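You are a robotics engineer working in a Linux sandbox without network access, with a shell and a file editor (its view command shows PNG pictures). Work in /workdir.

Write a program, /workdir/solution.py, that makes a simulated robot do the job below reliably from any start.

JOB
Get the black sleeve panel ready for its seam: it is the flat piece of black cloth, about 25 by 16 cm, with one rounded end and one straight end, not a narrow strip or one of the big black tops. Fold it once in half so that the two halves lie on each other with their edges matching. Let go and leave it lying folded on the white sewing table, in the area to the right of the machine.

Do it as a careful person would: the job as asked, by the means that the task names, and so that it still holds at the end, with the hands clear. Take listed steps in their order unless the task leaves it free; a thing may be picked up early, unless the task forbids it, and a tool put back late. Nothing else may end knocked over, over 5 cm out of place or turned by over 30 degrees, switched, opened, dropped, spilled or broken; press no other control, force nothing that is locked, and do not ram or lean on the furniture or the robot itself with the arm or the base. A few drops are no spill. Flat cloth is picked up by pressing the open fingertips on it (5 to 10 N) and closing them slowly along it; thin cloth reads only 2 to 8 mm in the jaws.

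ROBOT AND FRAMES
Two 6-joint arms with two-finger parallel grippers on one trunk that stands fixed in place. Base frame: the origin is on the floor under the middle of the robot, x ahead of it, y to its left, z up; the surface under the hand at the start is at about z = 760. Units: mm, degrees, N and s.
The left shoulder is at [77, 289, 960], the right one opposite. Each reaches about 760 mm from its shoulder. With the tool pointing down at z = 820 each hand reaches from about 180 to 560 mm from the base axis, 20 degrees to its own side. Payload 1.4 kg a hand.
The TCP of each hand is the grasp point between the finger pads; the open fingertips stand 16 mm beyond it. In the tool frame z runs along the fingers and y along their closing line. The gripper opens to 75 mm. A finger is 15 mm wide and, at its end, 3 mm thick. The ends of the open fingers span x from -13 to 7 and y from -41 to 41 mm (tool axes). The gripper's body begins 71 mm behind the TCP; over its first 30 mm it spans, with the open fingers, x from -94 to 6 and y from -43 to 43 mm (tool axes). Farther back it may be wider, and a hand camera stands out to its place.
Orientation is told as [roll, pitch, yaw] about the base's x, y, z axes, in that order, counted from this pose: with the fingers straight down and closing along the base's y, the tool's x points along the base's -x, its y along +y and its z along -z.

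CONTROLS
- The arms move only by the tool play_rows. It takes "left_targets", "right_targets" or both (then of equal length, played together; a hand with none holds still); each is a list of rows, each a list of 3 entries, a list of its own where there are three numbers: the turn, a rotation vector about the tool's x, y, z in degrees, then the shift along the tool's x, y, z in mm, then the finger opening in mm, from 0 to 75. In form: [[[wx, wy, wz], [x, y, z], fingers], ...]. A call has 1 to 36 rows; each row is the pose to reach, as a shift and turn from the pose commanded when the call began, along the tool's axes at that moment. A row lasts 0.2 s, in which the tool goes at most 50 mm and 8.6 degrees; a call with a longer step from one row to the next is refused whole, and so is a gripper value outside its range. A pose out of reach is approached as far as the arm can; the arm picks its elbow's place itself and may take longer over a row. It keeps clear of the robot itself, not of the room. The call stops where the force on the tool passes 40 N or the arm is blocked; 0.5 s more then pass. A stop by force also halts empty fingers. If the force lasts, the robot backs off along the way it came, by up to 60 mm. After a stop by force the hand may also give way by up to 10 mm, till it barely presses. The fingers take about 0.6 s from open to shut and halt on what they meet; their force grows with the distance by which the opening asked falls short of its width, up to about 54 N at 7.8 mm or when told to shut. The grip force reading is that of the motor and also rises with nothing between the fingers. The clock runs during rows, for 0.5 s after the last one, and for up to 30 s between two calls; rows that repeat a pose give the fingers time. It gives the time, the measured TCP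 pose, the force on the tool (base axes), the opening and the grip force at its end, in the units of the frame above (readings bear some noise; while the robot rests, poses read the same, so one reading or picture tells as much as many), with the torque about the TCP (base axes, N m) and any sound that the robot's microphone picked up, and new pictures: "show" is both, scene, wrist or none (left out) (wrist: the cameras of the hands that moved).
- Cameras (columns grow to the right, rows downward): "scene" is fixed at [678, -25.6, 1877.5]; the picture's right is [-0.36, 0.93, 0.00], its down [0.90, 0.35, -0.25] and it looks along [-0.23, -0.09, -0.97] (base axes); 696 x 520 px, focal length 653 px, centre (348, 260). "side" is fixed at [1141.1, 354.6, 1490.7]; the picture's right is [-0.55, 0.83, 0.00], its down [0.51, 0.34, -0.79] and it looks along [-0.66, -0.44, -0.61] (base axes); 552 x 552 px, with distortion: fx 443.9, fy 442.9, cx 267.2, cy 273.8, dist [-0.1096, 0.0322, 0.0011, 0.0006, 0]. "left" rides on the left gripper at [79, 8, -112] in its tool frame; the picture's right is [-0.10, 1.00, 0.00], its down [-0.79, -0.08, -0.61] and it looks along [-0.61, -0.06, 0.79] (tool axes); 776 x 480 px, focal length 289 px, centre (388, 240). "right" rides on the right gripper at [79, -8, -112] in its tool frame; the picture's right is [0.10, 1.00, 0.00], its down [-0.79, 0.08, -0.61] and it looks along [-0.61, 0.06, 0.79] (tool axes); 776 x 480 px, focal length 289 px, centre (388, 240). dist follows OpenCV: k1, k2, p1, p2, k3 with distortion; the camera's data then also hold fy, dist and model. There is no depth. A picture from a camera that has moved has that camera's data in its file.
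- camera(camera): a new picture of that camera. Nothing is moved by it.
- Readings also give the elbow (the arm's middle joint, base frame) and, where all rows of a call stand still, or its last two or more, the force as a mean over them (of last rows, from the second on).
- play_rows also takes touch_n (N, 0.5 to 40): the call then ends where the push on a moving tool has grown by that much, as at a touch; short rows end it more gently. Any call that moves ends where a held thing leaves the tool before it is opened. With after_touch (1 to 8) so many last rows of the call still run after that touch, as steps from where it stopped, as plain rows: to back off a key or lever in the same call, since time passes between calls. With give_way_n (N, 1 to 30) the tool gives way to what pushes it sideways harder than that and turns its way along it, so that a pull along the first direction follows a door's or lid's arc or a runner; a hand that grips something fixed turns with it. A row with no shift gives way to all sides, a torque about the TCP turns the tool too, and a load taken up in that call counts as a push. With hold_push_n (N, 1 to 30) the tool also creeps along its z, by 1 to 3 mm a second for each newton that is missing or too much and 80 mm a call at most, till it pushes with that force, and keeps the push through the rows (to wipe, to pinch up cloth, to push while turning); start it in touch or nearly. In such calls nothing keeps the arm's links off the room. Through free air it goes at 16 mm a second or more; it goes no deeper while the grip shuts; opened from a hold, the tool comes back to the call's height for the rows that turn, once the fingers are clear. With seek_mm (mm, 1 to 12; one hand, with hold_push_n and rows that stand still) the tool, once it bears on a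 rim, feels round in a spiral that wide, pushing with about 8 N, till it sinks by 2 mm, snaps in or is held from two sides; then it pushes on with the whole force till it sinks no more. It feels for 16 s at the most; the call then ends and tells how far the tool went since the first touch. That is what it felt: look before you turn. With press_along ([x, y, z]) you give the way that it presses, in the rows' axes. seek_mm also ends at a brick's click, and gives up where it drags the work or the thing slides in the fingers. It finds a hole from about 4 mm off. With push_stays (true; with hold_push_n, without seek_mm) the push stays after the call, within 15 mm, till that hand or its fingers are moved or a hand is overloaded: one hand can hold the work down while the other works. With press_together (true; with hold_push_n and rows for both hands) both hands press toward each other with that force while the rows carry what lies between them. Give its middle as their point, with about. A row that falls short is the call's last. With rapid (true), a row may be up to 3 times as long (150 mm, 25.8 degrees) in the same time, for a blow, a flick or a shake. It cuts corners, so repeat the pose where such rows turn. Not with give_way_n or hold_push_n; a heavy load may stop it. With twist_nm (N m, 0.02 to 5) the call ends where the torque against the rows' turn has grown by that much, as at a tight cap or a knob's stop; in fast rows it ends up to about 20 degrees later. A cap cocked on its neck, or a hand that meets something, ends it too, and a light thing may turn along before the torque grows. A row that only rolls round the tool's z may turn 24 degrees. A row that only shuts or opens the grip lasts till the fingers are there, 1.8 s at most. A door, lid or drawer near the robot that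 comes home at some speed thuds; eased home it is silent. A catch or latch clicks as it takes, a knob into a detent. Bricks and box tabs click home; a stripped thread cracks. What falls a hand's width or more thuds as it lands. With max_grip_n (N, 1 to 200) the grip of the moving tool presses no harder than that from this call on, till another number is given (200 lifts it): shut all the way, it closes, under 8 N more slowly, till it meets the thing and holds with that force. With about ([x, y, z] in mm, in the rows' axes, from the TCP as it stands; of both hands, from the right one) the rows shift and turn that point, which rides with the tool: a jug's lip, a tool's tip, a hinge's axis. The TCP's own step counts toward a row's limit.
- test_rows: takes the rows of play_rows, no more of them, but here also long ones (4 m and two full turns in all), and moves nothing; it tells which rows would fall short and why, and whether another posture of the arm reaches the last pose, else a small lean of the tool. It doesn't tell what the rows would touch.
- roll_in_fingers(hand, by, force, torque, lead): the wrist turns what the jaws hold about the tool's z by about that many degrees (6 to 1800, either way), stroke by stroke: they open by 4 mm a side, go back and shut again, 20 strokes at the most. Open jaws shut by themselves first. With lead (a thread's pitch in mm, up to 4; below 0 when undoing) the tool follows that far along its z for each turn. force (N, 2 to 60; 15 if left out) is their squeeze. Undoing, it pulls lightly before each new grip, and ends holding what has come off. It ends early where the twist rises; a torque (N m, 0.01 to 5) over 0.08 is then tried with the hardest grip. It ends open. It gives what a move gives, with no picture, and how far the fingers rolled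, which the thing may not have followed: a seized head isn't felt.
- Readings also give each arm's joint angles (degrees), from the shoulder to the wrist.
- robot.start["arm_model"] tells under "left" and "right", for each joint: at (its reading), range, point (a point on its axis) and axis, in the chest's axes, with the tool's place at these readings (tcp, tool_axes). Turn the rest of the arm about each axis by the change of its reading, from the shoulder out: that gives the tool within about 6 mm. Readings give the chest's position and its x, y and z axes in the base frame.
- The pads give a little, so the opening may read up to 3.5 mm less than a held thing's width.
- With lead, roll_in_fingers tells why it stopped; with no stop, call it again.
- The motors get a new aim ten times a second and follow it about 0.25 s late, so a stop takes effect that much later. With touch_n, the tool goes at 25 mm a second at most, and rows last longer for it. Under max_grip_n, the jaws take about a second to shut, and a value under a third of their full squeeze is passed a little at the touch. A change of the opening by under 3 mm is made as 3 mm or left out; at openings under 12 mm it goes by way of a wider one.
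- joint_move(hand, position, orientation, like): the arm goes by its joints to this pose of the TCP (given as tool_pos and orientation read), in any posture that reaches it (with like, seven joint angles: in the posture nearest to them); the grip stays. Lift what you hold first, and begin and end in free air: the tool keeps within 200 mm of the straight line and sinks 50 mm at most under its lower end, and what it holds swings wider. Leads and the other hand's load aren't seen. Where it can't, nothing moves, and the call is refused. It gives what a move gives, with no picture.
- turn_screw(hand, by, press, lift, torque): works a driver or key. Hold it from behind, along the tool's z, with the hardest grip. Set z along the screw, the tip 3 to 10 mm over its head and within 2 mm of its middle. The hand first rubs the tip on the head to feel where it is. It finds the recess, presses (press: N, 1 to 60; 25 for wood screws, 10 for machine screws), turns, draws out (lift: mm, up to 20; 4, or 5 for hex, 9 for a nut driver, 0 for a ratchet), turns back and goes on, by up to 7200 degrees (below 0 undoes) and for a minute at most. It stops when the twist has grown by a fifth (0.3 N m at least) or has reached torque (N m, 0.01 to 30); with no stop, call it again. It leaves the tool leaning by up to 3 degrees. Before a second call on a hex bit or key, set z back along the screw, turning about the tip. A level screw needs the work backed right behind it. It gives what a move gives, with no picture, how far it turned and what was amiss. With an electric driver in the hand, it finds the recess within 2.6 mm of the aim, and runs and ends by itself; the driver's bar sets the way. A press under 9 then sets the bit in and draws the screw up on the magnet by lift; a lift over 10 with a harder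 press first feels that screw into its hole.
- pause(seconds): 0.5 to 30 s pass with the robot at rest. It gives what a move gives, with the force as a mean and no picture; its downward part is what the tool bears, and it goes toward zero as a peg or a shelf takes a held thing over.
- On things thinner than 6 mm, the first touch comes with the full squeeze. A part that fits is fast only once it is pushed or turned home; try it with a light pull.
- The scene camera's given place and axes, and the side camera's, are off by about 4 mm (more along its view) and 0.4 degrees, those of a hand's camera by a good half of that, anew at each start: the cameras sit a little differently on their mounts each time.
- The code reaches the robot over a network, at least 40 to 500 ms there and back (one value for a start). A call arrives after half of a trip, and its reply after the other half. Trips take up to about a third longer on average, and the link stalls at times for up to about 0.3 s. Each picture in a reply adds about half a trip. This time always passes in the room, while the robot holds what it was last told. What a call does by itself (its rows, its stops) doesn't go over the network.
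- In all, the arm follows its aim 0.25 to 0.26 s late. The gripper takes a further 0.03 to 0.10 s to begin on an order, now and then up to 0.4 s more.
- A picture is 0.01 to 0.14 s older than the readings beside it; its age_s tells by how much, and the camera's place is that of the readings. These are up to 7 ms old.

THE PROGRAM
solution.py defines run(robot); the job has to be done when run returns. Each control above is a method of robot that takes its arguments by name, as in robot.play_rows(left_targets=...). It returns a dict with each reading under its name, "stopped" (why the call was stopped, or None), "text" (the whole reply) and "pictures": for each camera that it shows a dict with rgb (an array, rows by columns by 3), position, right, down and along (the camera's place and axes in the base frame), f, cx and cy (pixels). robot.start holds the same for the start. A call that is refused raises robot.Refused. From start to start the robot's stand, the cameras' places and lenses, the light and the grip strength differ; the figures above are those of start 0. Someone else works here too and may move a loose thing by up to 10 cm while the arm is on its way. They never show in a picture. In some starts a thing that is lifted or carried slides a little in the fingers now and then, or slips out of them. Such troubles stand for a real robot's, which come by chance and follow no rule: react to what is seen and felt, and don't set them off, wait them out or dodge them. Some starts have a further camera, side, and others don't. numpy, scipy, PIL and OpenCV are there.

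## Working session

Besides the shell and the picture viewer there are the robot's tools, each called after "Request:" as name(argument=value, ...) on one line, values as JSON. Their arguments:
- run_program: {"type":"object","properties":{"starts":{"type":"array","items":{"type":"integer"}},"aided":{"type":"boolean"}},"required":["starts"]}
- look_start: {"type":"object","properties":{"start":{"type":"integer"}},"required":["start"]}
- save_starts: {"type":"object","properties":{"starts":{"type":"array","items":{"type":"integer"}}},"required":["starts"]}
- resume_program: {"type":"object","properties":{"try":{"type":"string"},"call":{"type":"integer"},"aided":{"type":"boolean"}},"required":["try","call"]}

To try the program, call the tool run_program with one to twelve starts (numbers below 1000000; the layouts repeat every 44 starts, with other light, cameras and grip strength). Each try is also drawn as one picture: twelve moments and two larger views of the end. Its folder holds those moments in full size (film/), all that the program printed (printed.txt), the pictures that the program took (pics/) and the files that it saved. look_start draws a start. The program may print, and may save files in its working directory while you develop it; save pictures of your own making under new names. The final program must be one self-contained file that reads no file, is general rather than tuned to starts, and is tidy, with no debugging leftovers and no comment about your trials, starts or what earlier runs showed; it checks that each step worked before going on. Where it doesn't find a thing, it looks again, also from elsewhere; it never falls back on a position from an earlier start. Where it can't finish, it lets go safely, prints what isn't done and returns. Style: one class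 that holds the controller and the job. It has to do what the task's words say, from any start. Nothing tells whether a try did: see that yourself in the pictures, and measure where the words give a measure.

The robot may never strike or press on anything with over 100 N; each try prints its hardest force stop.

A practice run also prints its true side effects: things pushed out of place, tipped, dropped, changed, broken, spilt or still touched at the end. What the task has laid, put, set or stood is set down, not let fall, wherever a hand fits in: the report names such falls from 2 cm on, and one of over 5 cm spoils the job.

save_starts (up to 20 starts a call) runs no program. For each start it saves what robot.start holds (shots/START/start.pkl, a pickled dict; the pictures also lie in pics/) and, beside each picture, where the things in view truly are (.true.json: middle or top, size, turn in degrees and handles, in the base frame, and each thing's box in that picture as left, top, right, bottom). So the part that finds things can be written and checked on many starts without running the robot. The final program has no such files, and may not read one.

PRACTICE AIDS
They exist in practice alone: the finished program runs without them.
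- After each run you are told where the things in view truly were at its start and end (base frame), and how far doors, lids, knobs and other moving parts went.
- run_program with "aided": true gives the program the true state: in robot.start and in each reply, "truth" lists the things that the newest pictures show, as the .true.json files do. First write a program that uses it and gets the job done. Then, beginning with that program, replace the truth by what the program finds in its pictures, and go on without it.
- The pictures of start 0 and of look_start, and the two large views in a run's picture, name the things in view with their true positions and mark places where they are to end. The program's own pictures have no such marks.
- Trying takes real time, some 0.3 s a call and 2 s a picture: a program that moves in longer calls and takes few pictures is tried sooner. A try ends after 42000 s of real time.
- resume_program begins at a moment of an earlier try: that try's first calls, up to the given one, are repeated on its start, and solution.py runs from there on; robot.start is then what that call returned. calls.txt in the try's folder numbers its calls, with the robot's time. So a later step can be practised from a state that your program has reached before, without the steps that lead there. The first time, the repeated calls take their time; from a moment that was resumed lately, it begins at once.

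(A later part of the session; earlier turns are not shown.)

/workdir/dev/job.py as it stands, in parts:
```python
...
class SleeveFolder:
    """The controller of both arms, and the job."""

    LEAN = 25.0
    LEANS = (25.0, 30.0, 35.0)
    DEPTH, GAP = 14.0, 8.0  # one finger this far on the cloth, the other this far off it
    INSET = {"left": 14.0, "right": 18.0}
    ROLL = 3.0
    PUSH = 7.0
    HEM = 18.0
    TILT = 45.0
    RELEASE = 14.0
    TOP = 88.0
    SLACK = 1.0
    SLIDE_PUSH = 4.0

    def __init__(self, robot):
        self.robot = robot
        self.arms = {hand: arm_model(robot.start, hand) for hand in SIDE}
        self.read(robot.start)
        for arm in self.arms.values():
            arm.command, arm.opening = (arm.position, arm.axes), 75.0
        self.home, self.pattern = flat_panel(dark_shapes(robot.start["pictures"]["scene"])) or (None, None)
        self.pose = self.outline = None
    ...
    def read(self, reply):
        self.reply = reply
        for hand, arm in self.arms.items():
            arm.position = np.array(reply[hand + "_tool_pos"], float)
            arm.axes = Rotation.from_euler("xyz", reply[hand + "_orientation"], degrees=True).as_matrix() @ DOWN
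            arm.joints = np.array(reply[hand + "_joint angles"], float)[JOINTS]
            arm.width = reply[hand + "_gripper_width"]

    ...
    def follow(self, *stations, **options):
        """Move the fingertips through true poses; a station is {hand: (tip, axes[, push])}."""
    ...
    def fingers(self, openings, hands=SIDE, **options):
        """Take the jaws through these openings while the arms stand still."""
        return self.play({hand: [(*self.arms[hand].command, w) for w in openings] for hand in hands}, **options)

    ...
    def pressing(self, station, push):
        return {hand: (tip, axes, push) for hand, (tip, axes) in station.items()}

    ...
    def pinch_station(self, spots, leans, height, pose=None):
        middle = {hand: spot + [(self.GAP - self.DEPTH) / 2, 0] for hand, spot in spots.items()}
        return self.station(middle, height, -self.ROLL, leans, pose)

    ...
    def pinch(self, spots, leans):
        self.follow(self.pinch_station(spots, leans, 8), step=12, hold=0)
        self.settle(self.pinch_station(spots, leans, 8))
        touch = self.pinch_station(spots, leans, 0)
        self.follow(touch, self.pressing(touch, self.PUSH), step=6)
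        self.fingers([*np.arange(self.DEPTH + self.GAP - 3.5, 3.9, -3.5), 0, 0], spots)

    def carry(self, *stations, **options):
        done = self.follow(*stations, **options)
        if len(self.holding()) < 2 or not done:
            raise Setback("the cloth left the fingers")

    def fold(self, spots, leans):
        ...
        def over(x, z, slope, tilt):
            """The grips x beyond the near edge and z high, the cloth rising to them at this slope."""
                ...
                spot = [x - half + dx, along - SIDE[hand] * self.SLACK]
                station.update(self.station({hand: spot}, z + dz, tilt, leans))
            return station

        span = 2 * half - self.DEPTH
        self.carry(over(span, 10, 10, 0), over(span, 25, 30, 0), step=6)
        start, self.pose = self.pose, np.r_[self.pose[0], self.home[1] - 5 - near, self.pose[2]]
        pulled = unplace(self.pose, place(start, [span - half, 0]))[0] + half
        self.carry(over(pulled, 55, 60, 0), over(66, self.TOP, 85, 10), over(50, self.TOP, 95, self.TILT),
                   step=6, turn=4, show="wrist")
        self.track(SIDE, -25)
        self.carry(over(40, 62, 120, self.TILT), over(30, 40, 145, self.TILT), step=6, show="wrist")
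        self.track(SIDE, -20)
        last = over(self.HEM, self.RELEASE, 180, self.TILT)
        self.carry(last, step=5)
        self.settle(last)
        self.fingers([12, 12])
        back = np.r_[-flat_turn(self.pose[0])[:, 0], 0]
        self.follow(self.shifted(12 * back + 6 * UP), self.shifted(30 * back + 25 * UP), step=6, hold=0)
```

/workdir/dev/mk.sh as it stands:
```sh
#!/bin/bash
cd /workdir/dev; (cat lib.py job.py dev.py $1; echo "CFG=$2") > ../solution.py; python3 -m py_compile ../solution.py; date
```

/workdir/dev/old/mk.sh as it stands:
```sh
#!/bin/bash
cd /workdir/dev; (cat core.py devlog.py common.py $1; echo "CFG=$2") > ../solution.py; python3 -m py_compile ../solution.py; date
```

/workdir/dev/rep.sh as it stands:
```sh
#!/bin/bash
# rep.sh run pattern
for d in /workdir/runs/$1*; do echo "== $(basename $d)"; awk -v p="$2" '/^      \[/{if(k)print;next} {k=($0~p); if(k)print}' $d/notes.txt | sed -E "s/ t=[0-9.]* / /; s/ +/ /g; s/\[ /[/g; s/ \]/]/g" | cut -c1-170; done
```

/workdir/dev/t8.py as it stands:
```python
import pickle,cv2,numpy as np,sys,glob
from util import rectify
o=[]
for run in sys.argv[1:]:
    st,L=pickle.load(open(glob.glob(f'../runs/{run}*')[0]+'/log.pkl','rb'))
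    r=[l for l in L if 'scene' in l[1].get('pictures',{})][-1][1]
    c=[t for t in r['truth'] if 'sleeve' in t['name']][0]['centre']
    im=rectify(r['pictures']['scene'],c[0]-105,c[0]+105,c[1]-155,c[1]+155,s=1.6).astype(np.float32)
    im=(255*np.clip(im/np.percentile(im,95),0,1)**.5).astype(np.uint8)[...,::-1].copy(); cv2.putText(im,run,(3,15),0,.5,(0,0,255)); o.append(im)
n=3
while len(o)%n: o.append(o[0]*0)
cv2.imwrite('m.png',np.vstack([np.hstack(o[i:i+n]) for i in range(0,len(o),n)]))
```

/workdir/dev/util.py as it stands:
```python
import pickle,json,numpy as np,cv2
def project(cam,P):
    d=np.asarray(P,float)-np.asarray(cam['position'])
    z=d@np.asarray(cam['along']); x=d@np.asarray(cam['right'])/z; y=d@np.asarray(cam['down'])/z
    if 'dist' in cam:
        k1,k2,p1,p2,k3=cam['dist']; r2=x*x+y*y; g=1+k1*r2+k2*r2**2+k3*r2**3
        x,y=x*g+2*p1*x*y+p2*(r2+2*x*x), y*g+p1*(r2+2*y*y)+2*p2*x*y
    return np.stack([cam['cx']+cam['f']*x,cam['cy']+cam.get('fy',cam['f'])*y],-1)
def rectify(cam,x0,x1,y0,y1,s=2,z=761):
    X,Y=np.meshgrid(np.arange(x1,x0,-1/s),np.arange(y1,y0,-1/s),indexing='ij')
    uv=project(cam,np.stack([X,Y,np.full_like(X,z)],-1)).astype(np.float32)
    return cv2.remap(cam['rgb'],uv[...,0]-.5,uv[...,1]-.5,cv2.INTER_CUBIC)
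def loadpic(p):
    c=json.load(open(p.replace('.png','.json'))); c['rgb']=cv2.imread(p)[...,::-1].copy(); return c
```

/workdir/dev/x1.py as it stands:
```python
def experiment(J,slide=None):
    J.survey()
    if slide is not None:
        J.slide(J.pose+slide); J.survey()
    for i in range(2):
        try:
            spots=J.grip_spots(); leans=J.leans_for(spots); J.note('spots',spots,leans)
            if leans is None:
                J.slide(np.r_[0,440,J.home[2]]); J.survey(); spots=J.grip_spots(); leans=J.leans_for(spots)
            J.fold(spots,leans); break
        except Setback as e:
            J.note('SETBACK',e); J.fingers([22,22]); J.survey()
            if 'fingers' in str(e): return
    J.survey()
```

```bash
cd /workdir/dev; python3 - <<'E'
s=open('job.py').read()
old=s[s.index("        touch = self.pinch_station(spots, leans, 0)\n"):s.index("    def carry(")]
new='''        touch = self.pinch_station(spots, leans, 0)
        for _ in range(3):
            self.follow(touch, self.pressing(touch, self.PUSH), step=6)
            if self.fingers([0, 0, 0, 0], spots, max_grip_n=self.SQUEEZE):
                break
            for arm in self.arms.values():
                arm.opening = arm.width if arm.width > 3 else 0

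'''
s=s.replace(old,new).replace("    SLACK = 1.0\n","    SLACK = 1.0\n    SQUEEZE = 45.0\n")
s=s.replace("last = over(self.HEM, self.RELEASE, 180, self.TILT)","last = over(self.DEPTH + self.HEM, self.RELEASE, 180, self.TILT)").replace("HEM = 18.0","HEM = 4.0")
s=s.replace("self.carry(over(40, 62, 120, self.TILT), over(30, 40, 145, self.TILT)","self.carry(over(self.DEPTH + 26, 62, 120, self.TILT), over(self.DEPTH + 16, 40, 145, self.TILT)")
s=s.replace("over(66, self.TOP, 85, 10), over(50, self.TOP, 95, self.TILT)","over(66, self.TOP - self.DEPTH, 85, 10), over(50, self.TOP - self.DEPTH, 95, self.TILT)").replace("TOP = 88.0","TOP = 102.0")
open('job.py','w').write(s)
E
cat > res.py <<'E'
import pickle,glob,sys,numpy as np,re
np.set_printoptions(precision=0,suppress=True,linewidth=200)
for d in sorted(sum([glob.glob(f'/workdir/runs/{p}*') for p in sys.argv[1:]],[]),key=lambda d:(d.split('_')[0],int(re.findall(r'start(\d+)',d)[0]))):
    st,L=pickle.load(open(d+'/log.pkl','rb')); r=L[-1][1]
    p=[t for t in r['truth'] if 'sleeve' in t['name']][0]; c=np.array(p['own_corners']); N=open(d+'/notes.txt').read()
    w=[(l[1]['left_gripper_width'],l[1]['right_gripper_width']) for l in L if l[0].endswith('carry')]
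    print(d[14:],'open',p['lies_open'],'top',p['top_z']-760,'cuff',c[1]-c[0],'shoulder',c[2]-c[3],'near x',c[[0,3],0],'w',w[:1],w[-1:],'stops',N.count('stopped'),'setbacks',N.count('SETBACK'))
E
./mk.sh x1.py "{k:[dict(),dict(DEPTH=22.,GAP=6.),dict(DEPTH=30.,GAP=-4.,ROLL=0.)][i//3] for i,k in enumerate(range(19,28))}"
```

```text
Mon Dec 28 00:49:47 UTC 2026
```

Request:
run_program(starts=[19,20,21,22,23,24,25,26,27], aided=true)

```text
start 19: the program ran to its end; ended at 45 s after 18 calls; force stops 0; side effects: none; picture: runs/010_start19/film.png
truly, at the start (base frame, mm): cut sleeve panel middle [480.0, -20.0, 761.0], its own corners [[414.0, -132.0, 761.0], [545.0, -131.0, 761.0], [559.0, 43.0, 761.0], [406.0, 50.0, 761.0]], 100% lying open; sewing table wing top [620.0, -20.0, 760.0], turned -90.0 degrees; feather trim middle [488.0, 280.0, 761.0], its own corners [[470.0, 409.0, 761.0], [470.0, 151.0, 761.0], [500.0, 149.0, 761.0], [500.0, 411.0, 761.0]], 100% lying open; feather trim middle [558.0, 275.0, 761.0], its own corners [[545.0, 401.0, 761.0], [550.0, 148.0, 761.0], [580.0, 152.0, 761.0], [575.0, 399.0, 761.0]], 100% lying open; lint brush middle [680.0, 207.0, 765.0], turned -82.0 degrees; handwheel middle [565.0, 458.0, 910.0], turned to 0.0 degrees (shut 0.0, open 360.0); empty bobbin middle [644.0, 380.0, 768.0], turned -90.0 degrees; iron cord middle [671.0, -326.0, 769.0]; bobbin middle [674.0, 346.0, 768.0], turned -90.0 degrees; iron heat dial middle [625.0, -420.0, 848.0], turned to 0.0 degrees (shut 0.0, open 270.0); bobbin tray middle [660.0, 380.0, 767.0], turned -90.0 degrees; iron middle [610.0, -420.0, 845.0], turned 0.0 degrees; empty bobbin middle [644.0, 414.0, 768.0], turned -90.0 degrees; silicone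 iron rest middle [610.0, -420.0, 764.0], turned -90.0 degrees; bobbin middle [677.0, 410.0, 768.0], turned -90.0 degrees
truly, at the end (base frame, mm): cut sleeve panel middle [500.0, -19.0, 763.0], its own corners [[458.0, -125.0, 761.0], [470.0, -120.0, 764.0], [469.0, 46.0, 769.0], [475.0, 56.0, 761.0]], 53% lying open; sewing table wing top [620.0, -20.0, 760.0], turned -90.0 degrees; handwheel middle [565.0, 458.0, 910.0], turned to 0.0 degrees (shut 0.0, open 360.0); feather trim middle [488.0, 280.0, 761.0], its own corners [[470.0, 409.0, 761.0], [470.0, 151.0, 761.0], [500.0, 149.0, 761.0], [500.0, 411.0, 761.0]], 100% lying open; iron heat dial middle [625.0, -420.0, 848.0], turned to 0.0 degrees (shut 0.0, open 270.0); feather trim middle [558.0, 275.0, 761.0], its own corners [[545.0, 401.0, 761.0], [550.0, 148.0, 761.0], [580.0, 152.0, 761.0], [575.0, 399.0, 761.0]], 100% lying open; silicone iron rest middle [610.0, -420.0, 764.0], turned -90.0 degrees; iron middle [610.0, -420.0, 845.0], turned 0.0 degrees
truly, parts that move: handwheel turns from 0 (shut) to 360 (open) degrees: 0 at the start, 0 to 0 on the way, 0 at the end; iron heat dial turns from 0 (shut) to 270 (open) degrees: 0 at the start, 0 to 0 on the way, 0 at the end; side table isolator turns from 0 (shut) to 90 (open) degrees: 90 at the start, 90 to 90 on the way, 90 at the end

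start 20: the program ran to its end; ended at 44 s after 17 calls; force stops 0; side effects: none; picture: runs/010_start20/film.png
truly, at the start (base frame, mm): cut sleeve panel middle [430.0, -20.0, 761.0], its own corners [[364.0, -132.0, 761.0], [495.0, -131.0, 761.0], [509.0, 43.0, 761.0], [356.0, 50.0, 761.0]], 100% lying open; sewing table wing top [570.0, -20.0, 760.0], turned -90.0 degrees; feather trim middle [438.0, 280.0, 761.0], its own corners [[420.0, 409.0, 761.0], [420.0, 151.0, 761.0], [450.0, 149.0, 761.0], [450.0, 411.0, 761.0]], 100% lying open; feather trim middle [508.0, 275.0, 761.0], its own corners [[495.0, 401.0, 761.0], [500.0, 148.0, 761.0], [530.0, 152.0, 761.0], [525.0, 399.0, 761.0]], 100% lying open; lint brush middle [630.0, 207.0, 765.0], turned -82.0 degrees; handwheel middle [515.0, 458.0, 910.0], turned to 0.0 degrees (shut 0.0, open 360.0); iron heat dial middle [575.0, -420.0, 848.0], turned to 0.0 degrees (shut 0.0, open 270.0); iron cord middle [621.0, -326.0, 769.0]; empty bobbin middle [594.0, 380.0, 768.0], turned -90.0 degrees; bobbin middle [624.0, 346.0, 768.0], turned -90.0 degrees; iron middle [560.0, -420.0, 845.0], turned 0.0 degrees
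truly, at the end (base frame, mm): cut sleeve panel middle [459.0, -22.0, 763.0], its own corners [[425.0, -130.0, 761.0], [429.0, -121.0, 768.0], [424.0, 33.0, 770.0], [435.0, 52.0, 761.0]], 52% lying open; sewing table wing top [570.0, -20.0, 760.0], turned -90.0 degrees; handwheel middle [515.0, 458.0, 910.0], turned to 0.0 degrees (shut 0.0, open 360.0); feather trim middle [438.0, 280.0, 761.0], its own corners [[420.0, 409.0, 761.0], [420.0, 151.0, 761.0], [450.0, 149.0, 761.0], [450.0, 411.0, 761.0]], 100% lying open; feather trim middle [508.0, 275.0, 761.0], its own corners [[495.0, 401.0, 761.0], [500.0, 148.0, 761.0], [530.0, 152.0, 761.0], [525.0, 399.0, 761.0]], 100% lying open; iron heat dial middle [575.0, -420.0, 848.0], turned to 0.0 degrees (shut 0.0, open 270.0); iron middle [560.0, -420.0, 845.0], turned 0.0 degrees; silicone iron rest middle [560.0, -420.0, 764.0], turned -90.0 degrees; empty bobbin middle [594.0, 414.0, 768.0], turned -90.0 degrees; empty bobbin middle [594.0, 380.0, 768.0], turned -90.0 degrees
truly, parts that move: handwheel turns from 0 (shut) to 360 (open) degrees: 0 at the start, 0 to 0 on the way, 0 at the end; iron heat dial turns from 0 (shut) to 270 (open) degrees: 0 at the start, 0 to 0 on the way, 0 at the end; reverse lever turns from 0 (shut) to 24 (open) degrees: -0 at the start, -0 to -0 on the way, -0 at the end; side table isolator turns from 0 (shut) to 90 (open) degrees: 90 at the start, 90 to 90 on the way, 90 at the end

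start 21: the program ran to its end; ended at 49 s after 17 calls; force stops 0; side effects: none; picture: runs/010_start21/film.png
truly, at the start (base frame, mm): cut sleeve panel middle [430.0, -70.0, 761.0], its own corners [[364.0, -182.0, 761.0], [495.0, -181.0, 761.0], [509.0, -7.0, 761.0], [356.0, 0.0, 761.0]], 100% lying open; sewing table wing top [570.0, -70.0, 760.0], turned -90.0 degrees; feather trim middle [438.0, 230.0, 761.0], its own corners [[420.0, 359.0, 761.0], [420.0, 101.0, 761.0], [450.0, 99.0, 761.0], [450.0, 361.0, 761.0]], 100% lying open; feather trim middle [508.0, 225.0, 761.0], its own corners [[495.0, 351.0, 761.0], [500.0, 98.0, 761.0], [530.0, 102.0, 761.0], [525.0, 349.0, 761.0]], 100% lying open; lint brush middle [630.0, 157.0, 765.0], turned -82.0 degrees; iron cord middle [621.0, -376.0, 769.0]; iron heat dial middle [575.0, -470.0, 848.0], turned to 0.0 degrees (shut 0.0, open 270.0); handwheel middle [515.0, 408.0, 910.0], turned to 0.0 degrees (shut 0.0, open 360.0); iron middle [560.0, -470.0, 845.0], turned 0.0 degrees; silicone iron rest middle [560.0, -470.0, 764.0], turned -90.0 degrees; empty bobbin middle [594.0, 330.0, 768.0], turned -90.0 degrees; bobbin middle [624.0, 296.0, 768.0], turned -90.0 degrees; bobbin tray middle [610.0, 330.0, 767.0], turned -90.0 degrees; empty bobbin middle [594.0, 364.0, 768.0], turned -90.0 degrees; bobbin middle [627.0, 360.0, 768.0], turned -90.0 degrees
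truly, at the end (base frame, mm): cut sleeve panel middle [456.0, -81.0, 763.0], its own corners [[421.0, -190.0, 761.0], [430.0, -182.0, 765.0], [420.0, -20.0, 769.0], [423.0, -9.0, 761.0]], 54% lying open; sewing table wing top [570.0, -70.0, 760.0], turned -90.0 degrees; handwheel middle [515.0, 408.0, 910.0], turned to 0.0 degrees (shut 0.0, open 360.0); bobbin winder latch middle [520.0, 520.0, 993.0], turned to 0.0 degrees (shut 0.0, open 26.0); winder spindle middle [515.0, 550.0, 985.0], turned to 0.0 degrees (shut 0.0, open 360.0); feather trim middle [438.0, 230.0, 761.0], its own corners [[420.0, 359.0, 761.0], [420.0, 101.0, 761.0], [450.0, 99.0, 761.0], [450.0, 361.0, 761.0]], 100% lying open; iron heat dial middle [575.0, -470.0, 848.0], turned to 0.0 degrees (shut 0.0, open 270.0); iron middle [560.0, -470.0, 845.0], turned 0.0 degrees; silicone iron rest middle [560.0, -470.0, 764.0], turned -90.0 degrees; feather trim middle [508.0, 225.0, 761.0], its own corners [[495.0, 351.0, 761.0], [500.0, 98.0, 761.0], [530.0, 102.0, 761.0], [525.0, 349.0, 761.0]], 100% lying open; empty bobbin middle [594.0, 364.0, 768.0], turned -90.0 degrees; empty bobbin middle [594.0, 330.0, 768.0], turned -90.0 degrees
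truly, parts that move: iron heat dial turns from 0 (shut) to 270 (open) degrees: 0 at the start, 0 to 0 on the way, 0 at the end; handwheel turns from 0 (shut) to 360 (open) degrees: 0 at the start, 0 to 0 on the way, 0 at the end; bobbin winder latch turns from 0 (shut) to 26 (open) degrees: 0 at the start, 0 to 0 on the way, 0 at the end; winder spindle turns from 0 (shut) to 360 (open) degrees: 0 at the start, 0 to 0 on the way, 0 at the end; side table isolator turns from 0 (shut) to 90 (open) degrees: 90 at the start, 90 to 90 on the way, 90 at the end

start 22: the program ran to its end; ended at 65 s after 27 calls; force stops 0; side effects: none; picture: runs/010_start22/film.png
truly, at the start (base frame, mm): cut sleeve panel middle [480.0, -20.0, 761.0], its own corners [[414.0, -132.0, 761.0], [545.0, -131.0, 761.0], [559.0, 43.0, 761.0], [406.0, 50.0, 761.0]], 100% lying open; sewing table wing top [620.0, -20.0, 760.0], turned -90.0 degrees; feather trim middle [488.0, 280.0, 761.0], its own corners [[470.0, 409.0, 761.0], [470.0, 151.0, 761.0], [500.0, 149.0, 761.0], [500.0, 411.0, 761.0]], 100% lying open; feather trim middle [558.0, 275.0, 761.0], its own corners [[545.0, 401.0, 761.0], [550.0, 148.0, 761.0], [580.0, 152.0, 761.0], [575.0, 399.0, 761.0]], 100% lying open; handwheel middle [565.0, 458.0, 910.0], turned to 0.0 degrees (shut 0.0, open 360.0)
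truly, at the end (base frame, mm): cut sleeve panel middle [504.0, -24.0, 763.0], its own corners [[478.0, -136.0, 761.0], [493.0, -132.0, 769.0], [473.0, 37.0, 769.0], [467.0, 46.0, 761.0]], 54% lying open; sewing table wing top [620.0, -20.0, 760.0], turned -90.0 degrees; handwheel middle [565.0, 458.0, 910.0], turned to 0.0 degrees (shut 0.0, open 360.0); feather trim middle [488.0, 280.0, 761.0], its own corners [[470.0, 409.0, 761.0], [470.0, 151.0, 761.0], [500.0, 149.0, 761.0], [500.0, 411.0, 761.0]], 100% lying open; bobbin winder latch middle [570.0, 570.0, 993.0], turned to 0.0 degrees (shut 0.0, open 26.0); winder spindle middle [565.0, 600.0, 985.0], turned to 0.0 degrees (shut 0.0, open 360.0); feather trim middle [558.0, 275.0, 761.0], its own corners [[545.0, 401.0, 761.0], [550.0, 148.0, 761.0], [580.0, 152.0, 761.0], [575.0, 399.0, 761.0]], 100% lying open; iron heat dial middle [625.0, -420.0, 848.0], turned to 0.0 degrees (shut 0.0, open 270.0)
truly, parts that move: handwheel turns from 0 (shut) to 360 (open) degrees: 0 at the start, 0 to 0 on the way, 0 at the end; reverse lever turns from 0 (shut) to 24 (open) degrees: -0 at the start, -0 to -0 on the way, -0 at the end; stitch length dial turns from -90 (shut) to 90 (open) degrees: 0 at the start, 0 to 0 on the way, 0 at the end; bobbin winder latch turns from 0 (shut) to 26 (open) degrees: 0 at the start, 0 to 0 on the way, 0 at the end; winder spindle turns from 0 (shut) to 360 (open) degrees: 0 at the start, 0 to 0 on the way, 0 at the end; iron heat dial turns from 0 (shut) to 270 (open) degrees: 0 at the start, 0 to 0 on the way, 0 at the end; side table isolator turns from 0 (shut) to 90 (open) degrees: 90 at the start, 90 to 90 on the way, 90 at the end

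start 23: the program ran to its end; ended at 49 s after 19 calls; force stops 0; side effects: none; picture: runs/010_start23/film.png
truly, at the start (base frame, mm): cut sleeve panel middle [430.0, -20.0, 761.0], its own corners [[364.0, -132.0, 761.0], [495.0, -131.0, 761.0], [509.0, 43.0, 761.0], [356.0, 51.0, 761.0]], 100% lying open; sewing table wing top [570.0, -20.0, 760.0], turned -90.0 degrees; feather trim middle [438.0, 280.0, 761.0], its own corners [[420.0, 409.0, 761.0], [420.0, 151.0, 761.0], [450.0, 149.0, 761.0], [450.0, 411.0, 761.0]], 100% lying open; feather trim middle [508.0, 275.0, 761.0], its own corners [[495.0, 401.0, 761.0], [500.0, 148.0, 761.0], [530.0, 152.0, 761.0], [525.0, 399.0, 761.0]], 100% lying open; lint brush middle [630.0, 207.0, 765.0], turned -82.0 degrees; handwheel middle [515.0, 458.0, 910.0], turned to 0.0 degrees (shut 0.0, open 360.0); empty bobbin middle [594.0, 380.0, 768.0], turned -90.0 degrees; bobbin middle [624.0, 346.0, 768.0], turned -90.0 degrees
truly, at the end (base frame, mm): cut sleeve panel middle [453.0, -23.0, 763.0], its own corners [[424.0, -134.0, 761.0], [442.0, -131.0, 770.0], [423.0, 38.0, 768.0], [417.0, 48.0, 761.0]], 56% lying open; sewing table wing top [570.0, -20.0, 760.0], turned -90.0 degrees; handwheel middle [515.0, 458.0, 910.0], turned to 0.0 degrees (shut 0.0, open 360.0); feather trim middle [438.0, 280.0, 761.0], its own corners [[420.0, 409.0, 761.0], [420.0, 151.0, 761.0], [450.0, 149.0, 761.0], [450.0, 411.0, 761.0]], 100% lying open; bobbin winder latch middle [519.0, 570.0, 993.0], turned to 0.0 degrees (shut 0.0, open 26.0); iron heat dial middle [575.0, -420.0, 848.0], turned to 0.0 degrees (shut 0.0, open 270.0); feather trim middle [508.0, 275.0, 761.0], its own corners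 [[495.0, 401.0, 761.0], [500.0, 148.0, 761.0], [530.0, 152.0, 761.0], [525.0, 399.0, 761.0]], 100% lying open; iron middle [560.0, -420.0, 845.0], turned 0.0 degrees; silicone iron rest middle [560.0, -420.0, 764.0], turned -90.0 degrees; empty bobbin middle [594.0, 414.0, 768.0], turned -90.0 degrees; empty bobbin middle [594.0, 380.0, 768.0], turned -90.0 degrees
truly, parts that move: handwheel turns from 0 (shut) to 360 (open) degrees: 0 at the start, 0 to 0 on the way, 0 at the end; reverse lever turns from 0 (shut) to 24 (open) degrees: -0 at the start, -0 to -0 on the way, -0 at the end; bobbin winder latch turns from 0 (shut) to 26 (open) degrees: 0 at the start, 0 to 0 on the way, 0 at the end; iron heat dial turns from 0 (shut) to 270 (open) degrees: 0 at the start, 0 to 0 on the way, 0 at the end; side table isolator turns from 0 (shut) to 90 (open) degrees: 90 at the start, 90 to 90 on the way, 90 at the end

start 24: the program ran to its end; ended at 45 s after 17 calls; force stops 0; side effects: none; picture: runs/010_start24/film.png
truly, at the start (base frame, mm): cut sleeve panel middle [430.0, -70.0, 761.0], its own corners [[364.0, -182.0, 761.0], [495.0, -181.0, 761.0], [509.0, -7.0, 761.0], [356.0, 0.0, 761.0]], 100% lying open; sewing table wing top [570.0, -70.0, 760.0], turned -90.0 degrees; feather trim middle [438.0, 230.0, 761.0], its own corners [[420.0, 359.0, 761.0], [420.0, 101.0, 761.0], [450.0, 99.0, 761.0], [450.0, 361.0, 761.0]], 100% lying open; feather trim middle [508.0, 225.0, 761.0], its own corners [[495.0, 351.0, 761.0], [500.0, 98.0, 761.0], [530.0, 102.0, 761.0], [525.0, 349.0, 761.0]], 100% lying open; handwheel middle [515.0, 408.0, 910.0], turned to 0.0 degrees (shut 0.0, open 360.0); lint brush middle [630.0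, 157.0, 765.0], turned -82.0 degrees; empty bobbin middle [594.0, 330.0, 768.0], turned -90.0 degrees; bobbin middle [624.0, 296.0, 768.0], turned -90.0 degrees; bobbin tray middle [610.0, 330.0, 767.0], turned -90.0 degrees; empty bobbin middle [594.0, 364.0, 768.0], turned -90.0 degrees; bobbin middle [627.0, 360.0, 768.0], turned -90.0 degrees; sewing machine plug middle [776.0, 190.0, 812.0], turned -90.0 degrees; sewing machine cord middle [717.0, 321.0, 769.0]; side table isolator middle [777.0, 81.0, 812.0], turned to 90.0 degrees (shut 0.0, open 90.0); iron cord middle [621.0, -376.0, 769.0]
truly, at the end (base frame, mm): cut sleeve panel middle [451.0, -76.0, 763.0], its own corners [[423.0, -188.0, 761.0], [434.0, -183.0, 769.0], [423.0, -14.0, 768.0], [416.0, -6.0, 761.0]], 56% lying open; sewing table wing top [570.0, -70.0, 760.0], turned -90.0 degrees; handwheel middle [515.0, 408.0, 910.0], turned to 0.0 degrees (shut 0.0, open 360.0); feather trim middle [438.0, 230.0, 761.0], its own corners [[420.0, 359.0, 761.0], [420.0, 101.0, 761.0], [450.0, 99.0, 761.0], [450.0, 361.0, 761.0]], 100% lying open; iron heat dial middle [575.0, -470.0, 848.0], turned to 0.0 degrees (shut 0.0, open 270.0); iron middle [560.0, -470.0, 845.0], turned 0.0 degrees; silicone iron rest middle [560.0, -470.0, 764.0], turned -90.0 degrees; feather trim middle [508.0, 225.0, 761.0], its own corners [[495.0, 351.0, 761.0], [500.0, 98.0, 761.0], [530.0, 102.0, 761.0], [525.0, 349.0, 761.0]], 100% lying open; empty bobbin middle [594.0, 364.0, 768.0], turned -90.0 degrees; empty bobbin middle [594.0, 330.0, 768.0], turned -90.0 degrees
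truly, parts that move: handwheel turns from 0 (shut) to 360 (open) degrees: 0 at the start, 0 to 0 on the way, 0 at the end; side table isolator turns from 0 (shut) to 90 (open) degrees: 90 at the start, 90 to 90 on the way, 90 at the end; iron heat dial turns from 0 (shut) to 270 (open) degrees: 0 at the start, 0 to 0 on the way, 0 at the end

start 25: the program ran to its end; ended at 46 s after 18 calls; force stops 0; side effects: none; picture: runs/010_start25/film.png
truly, at the start (base frame, mm): cut sleeve panel middle [480.0, -20.0, 761.0], its own corners [[414.0, -132.0, 761.0], [545.0, -131.0, 761.0], [559.0, 43.0, 761.0], [406.0, 50.0, 761.0]], 100% lying open; sewing table wing top [620.0, -20.0, 760.0], turned -90.0 degrees; feather trim middle [488.0, 280.0, 761.0], its own corners [[470.0, 409.0, 761.0], [470.0, 151.0, 761.0], [500.0, 149.0, 761.0], [500.0, 411.0, 761.0]], 100% lying open; feather trim middle [558.0, 275.0, 761.0], its own corners [[545.0, 401.0, 761.0], [550.0, 148.0, 761.0], [580.0, 152.0, 761.0], [575.0, 399.0, 761.0]], 100% lying open; handwheel middle [565.0, 458.0, 910.0], turned to 0.0 degrees (shut 0.0, open 360.0); lint brush middle [680.0, 207.0, 765.0], turned -82.0 degrees; empty bobbin middle [644.0, 380.0, 768.0], turned -90.0 degrees; bobbin middle [674.0, 346.0, 768.0], turned -90.0 degrees; bobbin tray middle [660.0, 380.0, 767.0], turned -90.0 degrees; reverse lever middle [481.0, 550.0, 816.0], turned to -0.0 degrees (shut 0.0, open 24.0); empty bobbin middle [644.0, 414.0, 768.0], turned -90.0 degrees; bobbin middle [677.0, 410.0, 768.0], turned -90.0 degrees; iron heat dial middle [625.0, -420.0, 848.0], turned to 0.0 degrees (shut 0.0, open 270.0); bobbin winder latch middle [570.0, 570.0, 993.0], turned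 to 0.0 degrees (shut 0.0, open 26.0)
truly, at the end (base frame, mm): cut sleeve panel middle [506.0, -25.0, 763.0], its own corners [[471.0, -134.0, 761.0], [476.0, -131.0, 774.0], [474.0, 36.0, 771.0], [478.0, 48.0, 761.0]], 54% lying open; sewing table wing top [620.0, -20.0, 760.0], turned -90.0 degrees; handwheel middle [565.0, 458.0, 910.0], turned to 0.0 degrees (shut 0.0, open 360.0); feather trim middle [488.0, 280.0, 761.0], its own corners [[470.0, 409.0, 761.0], [470.0, 151.0, 761.0], [500.0, 149.0, 761.0], [500.0, 411.0, 761.0]], 100% lying open; bobbin winder latch middle [570.0, 570.0, 993.0], turned to 0.0 degrees (shut 0.0, open 26.0); winder spindle middle [565.0, 600.0, 985.0], turned to 0.0 degrees (shut 0.0, open 360.0); feather trim middle [558.0, 275.0, 761.0], its own corners [[545.0, 401.0, 761.0], [550.0, 148.0, 761.0], [580.0, 152.0, 761.0], [575.0, 399.0, 761.0]], 100% lying open; iron heat dial middle [625.0, -420.0, 848.0], turned to 0.0 degrees (shut 0.0, open 270.0); silicone iron rest middle [610.0, -420.0, 764.0], turned -90.0 degrees; iron middle [610.0, -420.0, 845.0], turned 0.0 degrees
truly, parts that move: handwheel turns from 0 (shut) to 360 (open) degrees: 0 at the start, 0 to 0 on the way, 0 at the end; reverse lever turns from 0 (shut) to 24 (open) degrees: -0 at the start, -0 to -0 on the way, -0 at the end; iron heat dial turns from 0 (shut) to 270 (open) degrees: 0 at the start, 0 to 0 on the way, 0 at the end; bobbin winder latch turns from 0 (shut) to 26 (open) degrees: 0 at the start, 0 to 0 on the way, 0 at the end; winder spindle turns from 0 (shut) to 360 (open) degrees: 0 at the start, 0 to 0 on the way, 0 at the end; side table isolator turns from 0 (shut) to 90 (open) degrees: 90 at the start, 90 to 90 on the way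, 90 at the end

start 26: the program ran to its end; ended at 46 s after 19 calls; force stops 0; side effects: none; picture: runs/010_start26/film.png
truly, at the start (base frame, mm): cut sleeve panel middle [430.0, -20.0, 761.0], its own corners [[364.0, -132.0, 761.0], [495.0, -131.0, 761.0], [509.0, 43.0, 761.0], [356.0, 50.0, 761.0]], 100% lying open; sewing table wing top [570.0, -20.0, 760.0], turned -90.0 degrees; feather trim middle [438.0, 280.0, 761.0], its own corners [[420.0, 409.0, 761.0], [420.0, 151.0, 761.0], [450.0, 149.0, 761.0], [450.0, 411.0, 761.0]], 100% lying open; feather trim middle [508.0, 275.0, 761.0], its own corners [[495.0, 401.0, 761.0], [500.0, 148.0, 761.0], [530.0, 152.0, 761.0], [525.0, 399.0, 761.0]], 100% lying open; handwheel middle [515.0, 458.0, 910.0], turned to 0.0 degrees (shut 0.0, open 360.0); iron cord middle [621.0, -326.0, 769.0]; lint brush middle [630.0, 207.0, 765.0], turned -82.0 degrees; iron heat dial middle [575.0, -420.0, 848.0], turned to 0.0 degrees (shut 0.0, open 270.0); iron middle [560.0, -420.0, 845.0], turned 0.0 degrees; silicone iron rest middle [560.0, -420.0, 764.0], turned -90.0 degrees; empty bobbin middle [594.0, 380.0, 768.0], turned -90.0 degrees
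truly, at the end (base frame, mm): cut sleeve panel middle [450.0, -25.0, 763.0], its own corners [[431.0, -139.0, 761.0], [434.0, -133.0, 773.0], [414.0, 33.0, 769.0], [410.0, 42.0, 761.0]], 54% lying open; sewing table wing top [570.0, -20.0, 760.0], turned -90.0 degrees; handwheel middle [515.0, 458.0, 910.0], turned to 0.0 degrees (shut 0.0, open 360.0); feather trim middle [438.0, 280.0, 761.0], its own corners [[420.0, 409.0, 761.0], [420.0, 151.0, 761.0], [450.0, 149.0, 761.0], [450.0, 411.0, 761.0]], 100% lying open; iron heat dial middle [575.0, -420.0, 848.0], turned to 0.0 degrees (shut 0.0, open 270.0); feather trim middle [508.0, 275.0, 761.0], its own corners [[495.0, 401.0, 761.0], [500.0, 148.0, 761.0], [530.0, 152.0, 761.0], [525.0, 399.0, 761.0]], 100% lying open; iron middle [560.0, -420.0, 845.0], turned 0.0 degrees; silicone iron rest middle [560.0, -420.0, 764.0], turned -90.0 degrees; empty bobbin middle [594.0, 414.0, 768.0], turned -90.0 degrees; empty bobbin middle [594.0, 380.0, 768.0], turned -90.0 degrees
truly, parts that move: handwheel turns from 0 (shut) to 360 (open) degrees: 0 at the start, 0 to 0 on the way, 0 at the end; iron heat dial turns from 0 (shut) to 270 (open) degrees: 0 at the start, 0 to 0 on the way, 0 at the end; reverse lever turns from 0 (shut) to 24 (open) degrees: -0 at the start, -0 to -0 on the way, -0 at the end; stitch length dial turns from -90 (shut) to 90 (open) degrees: 0 at the start, 0 to 0 on the way, 0 at the end; side table isolator turns from 0 (shut) to 90 (open) degrees: 90 at the start, 90 to 90 on the way, 90 at the end

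start 27: the program ran to its end; ended at 49 s after 17 calls; force stops 0; side effects: none; picture: runs/010_start27/film.png
truly, at the start (base frame, mm): cut sleeve panel middle [430.0, -70.0, 761.0], its own corners [[364.0, -182.0, 761.0], [495.0, -181.0, 761.0], [509.0, -7.0, 761.0], [356.0, 0.0, 761.0]], 100% lying open; sewing table wing top [570.0, -70.0, 760.0], turned -90.0 degrees; feather trim middle [438.0, 230.0, 761.0], its own corners [[420.0, 359.0, 761.0], [420.0, 101.0, 761.0], [450.0, 99.0, 761.0], [450.0, 361.0, 761.0]], 100% lying open; feather trim middle [508.0, 225.0, 761.0], its own corners [[495.0, 351.0, 761.0], [500.0, 98.0, 761.0], [530.0, 102.0, 761.0], [525.0, 349.0, 761.0]], 100% lying open; handwheel middle [515.0, 408.0, 910.0], turned to 0.0 degrees (shut 0.0, open 360.0); iron cord middle [621.0, -376.0, 769.0]; iron heat dial middle [575.0, -470.0, 848.0], turned to 0.0 degrees (shut 0.0, open 270.0); iron middle [560.0, -470.0, 845.0], turned 0.0 degrees; lint brush middle [630.0, 157.0, 765.0], turned -82.0 degrees; silicone iron rest middle [560.0, -470.0, 764.0], turned -90.0 degrees; empty bobbin middle [594.0, 330.0, 768.0], turned -90.0 degrees; bobbin middle [624.0, 296.0, 768.0], turned -90.0 degrees; power switch middle [451.0, 492.0, 936.0], turned to 14.0 degrees (shut -14.0, open 14.0); bobbin tray middle [610.0, 330.0, 767.0], turned -90.0 degrees; empty bobbin middle [594.0, 364.0, 768.0], turned -90.0 degrees; reverse lever middle [431.0, 500.0, 816.0], turned to -0.0 degrees (shut 0.0, open 24.0)
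truly, at the end (base frame, mm): cut sleeve panel middle [448.0, -86.0, 763.0], its own corners [[424.0, -198.0, 761.0], [437.0, -188.0, 779.0], [416.0, -27.0, 769.0], [408.0, -17.0, 761.0]], 54% lying open; sewing table wing top [570.0, -70.0, 760.0], turned -90.0 degrees; power switch middle [451.0, 492.0, 936.0], turned to 14.0 degrees (shut -14.0, open 14.0); needle lamp button middle [452.0, 526.0, 936.0], slid to -0.0 (shut 0.0, open 3.0); reverse lever middle [431.0, 500.0, 816.0], turned to -0.0 degrees (shut 0.0, open 24.0); sew button middle [452.0, 555.0, 936.0], slid to -0.0 (shut 0.0, open 3.0); stitch length dial middle [453.0, 520.0, 858.0], turned to 0.0 degrees (shut -90.0, open 90.0); handwheel middle [515.0, 408.0, 910.0], turned to 0.0 degrees (shut 0.0, open 360.0); bobbin winder latch middle [520.0, 520.0, 993.0], turned to 0.0 degrees (shut 0.0, open 26.0); feather trim middle [438.0, 230.0, 761.0], its own corners [[420.0, 359.0, 761.0], [420.0, 101.0, 761.0], [450.0, 99.0, 761.0], [450.0, 361.0, 761.0]], 100% lying open; iron heat dial middle [575.0, -470.0, 848.0], turned to 0.0 degrees (shut 0.0, open 270.0); iron middle [560.0, -470.0, 845.0], turned 0.0 degrees; silicone iron rest middle [560.0, -470.0, 764.0], turned -90.0 degrees; feather trim middle [508.0, 225.0, 761.0], its own corners [[495.0, 351.0, 761.0], [500.0, 98.0, 761.0], [530.0, 102.0, 761.0], [525.0, 349.0, 761.0]], 100% lying open; empty bobbin middle [594.0, 364.0, 768.0], turned -90.0 degrees
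truly, parts that move: handwheel turns from 0 (shut) to 360 (open) degrees: 0 at the start, 0 to 0 on the way, 0 at the end; iron heat dial turns from 0 (shut) to 270 (open) degrees: 0 at the start, 0 to 0 on the way, 0 at the end; power switch turns from -14 (shut) to 14 (open) degrees: 14 at the start, 14 to 14 on the way, 14 at the end; reverse lever turns from 0 (shut) to 24 (open) degrees: -0 at the start, -0 to -0 on the way, -0 at the end; needle lamp button slides from 0 (shut) to 3 (open) mm: -0 at the start, -0 to -0 on the way, -0 at the end; sew button slides from 0 (shut) to 3 (open) mm: -0 at the start, -0 to -0 on the way, -0 at the end; stitch length dial turns from -90 (shut) to 90 (open) degrees: 0 at the start, 0 to 0 on the way, 0 at the end; bobbin winder latch turns from 0 (shut) to 26 (open) degrees: 0 at the start, 0 to 0 on the way, 0 at the end
```

```bash
cd /workdir/dev; python3 res.py 010; grep -E "stopped|False|Trace|SETB" ../runs/010*/notes.txt | cut -c9-130
```

```text
010_start19 open 0.53 top 14.0 cuff [12.  5.  3.] shoulder [ -6. -10.   8.] near x [458. 475.] w [(1.6, 1.0)] [(1.6, 1.0)] stops 0 setbacks 0
010_start20 open 0.52 top 17.0 cuff [4. 9. 7.] shoulder [-11. -19.   9.] near x [425. 435.] w [(1.7, 1.0)] [(1.7, 1.0)] stops 0 setbacks 0
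010_start21 open 0.54 top 12.0 cuff [9. 8. 4.] shoulder [ -3. -11.   8.] near x [421. 423.] w [(0.9, 1.2)] [(0.9, 1.2)] stops 0 setbacks 0
010_start22 open 0.54 top 12.0 cuff [15.  4.  8.] shoulder [ 6. -9.  8.] near x [478. 467.] w [(1.6, 1.6)] [(1.6, 1.6)] stops 0 setbacks 0
010_start23 open 0.56 top 12.0 cuff [18.  3.  9.] shoulder [  6. -10.   7.] near x [424. 417.] w [(1.5, 1.5)] [(1.5, 1.7)] stops 0 setbacks 0
010_start24 open 0.56 top 12.0 cuff [11.  5.  8.] shoulder [ 7. -8.  7.] near x [423. 416.] w [(1.8, 1.6)] [(1.6, 1.6)] stops 0 setbacks 0
010_start25 open 0.54 top 16.0 cuff [ 5.  3. 13.] shoulder [ -4. -12.  10.] near x [471. 478.] w [(1.9, 1.9)] [(1.9, 1.9)] stops 0 setbacks 0
010_start26 open 0.54 top 13.0 cuff [ 3.  6. 12.] shoulder [ 4. -9.  8.] near x [431. 410.] w [(0.9, 1.9)] [(0.9, 1.6)] stops 0 setbacks 0
010_start27 open 0.54 top 19.0 cuff [13. 10. 18.] shoulder [  8. -10.   8.] near x [424. 408.] w [(1.4, 1.8)] [(1.4, 1.8)] stops 0 setbacks 0
```

```bash
cd /workdir/dev; ls ../runs | tail -12; python3 t8.py 010_start19 010_start20 010_start21 010_start22 010_start23 010_start24 010_start25 010_start26 010_start27; for k in 21 23 26; do ./rep.sh 010_start$k 'pinch.fingers|carry|track|fold.fingers|experiment.fold|fold.settle' | sed -E 's/ Fz -?[0-9]+//g'; done
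```

```text
009_start18
009_start8
009_start9
010_start19
010_start20
010_start21
010_start22
010_start23
010_start24
010_start25
010_start26
010_start27
== 010_start21
#7 pinch.fingers |l [503.2 -31. 759.1] w 1.2 g 51 |r [491.4 -176.1 760.9] w 1.5 g 51
 [[385,-193,1],[494,-178,3],[508,-15,8],[363,-12,1]] top 11 open 0.99
#8 fold.carry |l [490.6 -32.8 788.2] w 0.9 g 51 |r [481.3 -172.7 782.1] w 1.2 g 51
 [[376,-189,1],[483,-175,22],[494,-16,35],[359,-7,1]] top 36 open 0.95
#9 fold.carry |l [477.7 -30.9 851.1] w 0.9 g 51 |r [476.8 -173.1 840.8] w 1.2 g 51
 [[426,-184,1],[477,-176,81],[475,-14,98],[421,-3,1]] top 99 open 0.5
 track True [-1.2 493.3 -83.] n 239 share 0.96 rms 1.13
#10 fold.carry |l [445.1 -34. 801.4] w 0.9 g 51 |r [450.6 -176.9 792.1] w 1.2 g 52
 [[422,-186,1],[451,-180,33],[443,-17,49],[421,-4,1]] top 50 open 0.57
 track True [-2.6 489.6 -85.8] n 137 share 0.99 rms 0.49
#11 fold.carry |l [430.4 -35.1 771.8] w 0.9 g 51 |r [432.7 -179. 769.6] w 1.2 g 51
 [[420,-188,1],[434,-182,10],[428,-18,20],[422,-6,1]] top 21 open 0.52
#12 fold.settle |l [432.6 -34.7 773.2] w 0.9 g 51 |r [440.3 -179. 775.9] w 1.2 g 51
 [[423,-188,1],[440,-180,16],[429,-19,21],[422,-6,1]] top 22 open 0.53
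#13 fold.settle |l [432.7 -34.7 773.4] w 0.9 g 51 |r [435.6 -180.7 773.] w 1.2 g 51
 [[421,-189,1],[436,-182,14],[429,-19,21],[422,-7,1]] top 22 open 0.52
#14 fold.fingers |l [433. -34.5 773.7] w 11.7 g 0 |r [435.6 -180.8 773.1] w 12.3 g 0
 [[421,-190,1],[435,-183,12],[427,-18,17],[423,-9,1]] top 17 open 0.54
#15 experiment.fold |l [402. -32.6 798.] w 11.7 g 0 |r [403.7 -180.9 797.5] w 12.3 g 0
 [[421,-190,1],[430,-182,5],[420,-20,9],[423,-9,1]] top 12 open 0.54
== 010_start23
#9 pinch.fingers |l [500.5 27. 758.5] w 1.7 g 60 |r [488.1 -120.4 763.3] w 1.5 g 60
 [[376,-131,1],[487,-128,1],[499,42,2],[370,51,1]] top 10 open 0.97
#10 fold.carry |l [487.1 24.9 786.6] w 1.5 g 61 |r [478.1 -118.3 784.4] w 1.5 g 60
 [[370,-133,1],[477,-127,20],[485,42,28],[362,50,1]] top 36 open 0.95
#11 fold.carry |l [481.2 26.3 843.] w 1.5 g 60 |r [481.8 -119.8 831.4] w 1.7 g 60
 [[428,-132,1],[481,-128,70],[476,43,85],[417,49,1]] top 91 open 0.52
 track True [1.1 494.6 -26.4] n 201 share 0.89 rms 0.63
#12 fold.carry |l [453.4 22.2 799.5] w 1.5 g 60 |r [463.9 -123.9 790.9] w 1.7 g 60
 [[424,-134,1],[464,-132,30],[449,39,42],[417,48,1]] top 49 open 0.59
 track True [-0.3 492.6 -26.1] n 134 share 0.99 rms 0.44
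#13 fold.carry |l [438.9 24.3 770.5] w 1.5 g 60 |r [448.4 -122.7 769.5] w 1.7 g 60
 [[424,-134,1],[448,-131,8],[434,40,13],[417,48,1]] top 21 open 0.56
#14 fold.settle |l [440. 23.4 771.9] w 1.5 g 60 |r [453. -123. 773.2] w 1.7 g 60
 [[424,-134,1],[452,-131,11],[435,39,14],[417,48,1]] top 23 open 0.56
#15 fold.settle |l [443.2 21.4 776.9] w 1.5 g 60 |r [453.1 -123.1 773.3] w 1.7 g 60
 [[424,-134,1],[452,-131,11],[438,37,19],[417,48,1]] top 26 open 0.56
#16 fold.fingers |l [443.3 21.2 777.2] w 11.6 g 0 |r [453.4 -123.4 773.5] w 11.7 g 0
 [[424,-134,1],[453,-129,17],[437,36,22],[417,48,1]] top 23 open 0.56
#17 experiment.fold |l [412.4 23. 801.] w 11.6 g 0 |r [421.1 -123.8 796.8] w 11.7 g 0
 [[424,-134,1],[442,-131,10],[423,38,8],[417,48,1]] top 12 open 0.56
== 010_start26
#9 pinch.fingers |l [488.2 22.6 757.6] w 0.9 g 47 |r [475.6 -127.5 759.7] w 1.9 g 53
 [[376,-135,1],[483,-128,0],[491,42,0],[364,47,1]] top 10 open 0.94
#10 fold.carry |l [475.7 21.6 787.5] w 0.9 g 48 |r [467. -124.7 783.6] w 1.9 g 52
 [[374,-138,1],[472,-126,15],[476,41,27],[351,43,1]] top 32 open 0.92
#11 fold.carry |l [477.7 22. 835.7] w 0.9 g 47 |r [478.8 -125.1 825.9] w 1.6 g 52
 [[432,-138,1],[487,-126,62],[479,41,74],[410,43,1]] top 82 open 0.55
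 track True [4.4 488.8 -31.1] n 211 share 0.98 rms 0.65
#12 fold.carry |l [453.2 17.8 800.9] w 0.9 g 46 |r [471.9 -129.6 793.4] w 1.6 g 52
 [[431,-139,1],[481,-130,30],[454,37,40],[410,42,1]] top 46 open 0.55
 track True [4.8 486.7 -32.1] n 147 share 0.99 rms 0.49
#13 fold.carry |l [437.3 14.6 772.6] w 0.9 g 46 |r [459.5 -132.5 770.1] w 1.6 g 52
 [[431,-139,1],[468,-132,7],[439,34,12],[410,42,1]] top 22 open 0.55
#14 fold.settle |l [441.4 16.5 774.9] w 0.9 g 47 |r [463.2 -132.4 773.] w 1.6 g 53
 [[431,-139,1],[471,-131,9],[440,35,13],[410,43,1]] top 20 open 0.55
#15 fold.settle |l [437.6 14.6 773.3] w 0.9 g 47 |r [464.6 -131.6 774.3] w 1.6 g 52
 [[431,-139,1],[472,-130,10],[438,34,12],[410,43,1]] top 22 open 0.55
#16 fold.fingers |l [437. 15.2 773.] w 11.8 g 0 |r [466.2 -131.3 776.] w 11.8 g 0
 [[432,-139,1],[479,-124,16],[443,34,15],[410,42,1]] top 26 open 0.55
#17 experiment.fold |l [406.3 14.9 796.7] w 11.8 g 0 |r [435.3 -134.1 800.7] w 11.8 g 0
 [[431,-139,1],[434,-133,13],[414,33,9],[410,42,1]] top 13 open 0.54
```

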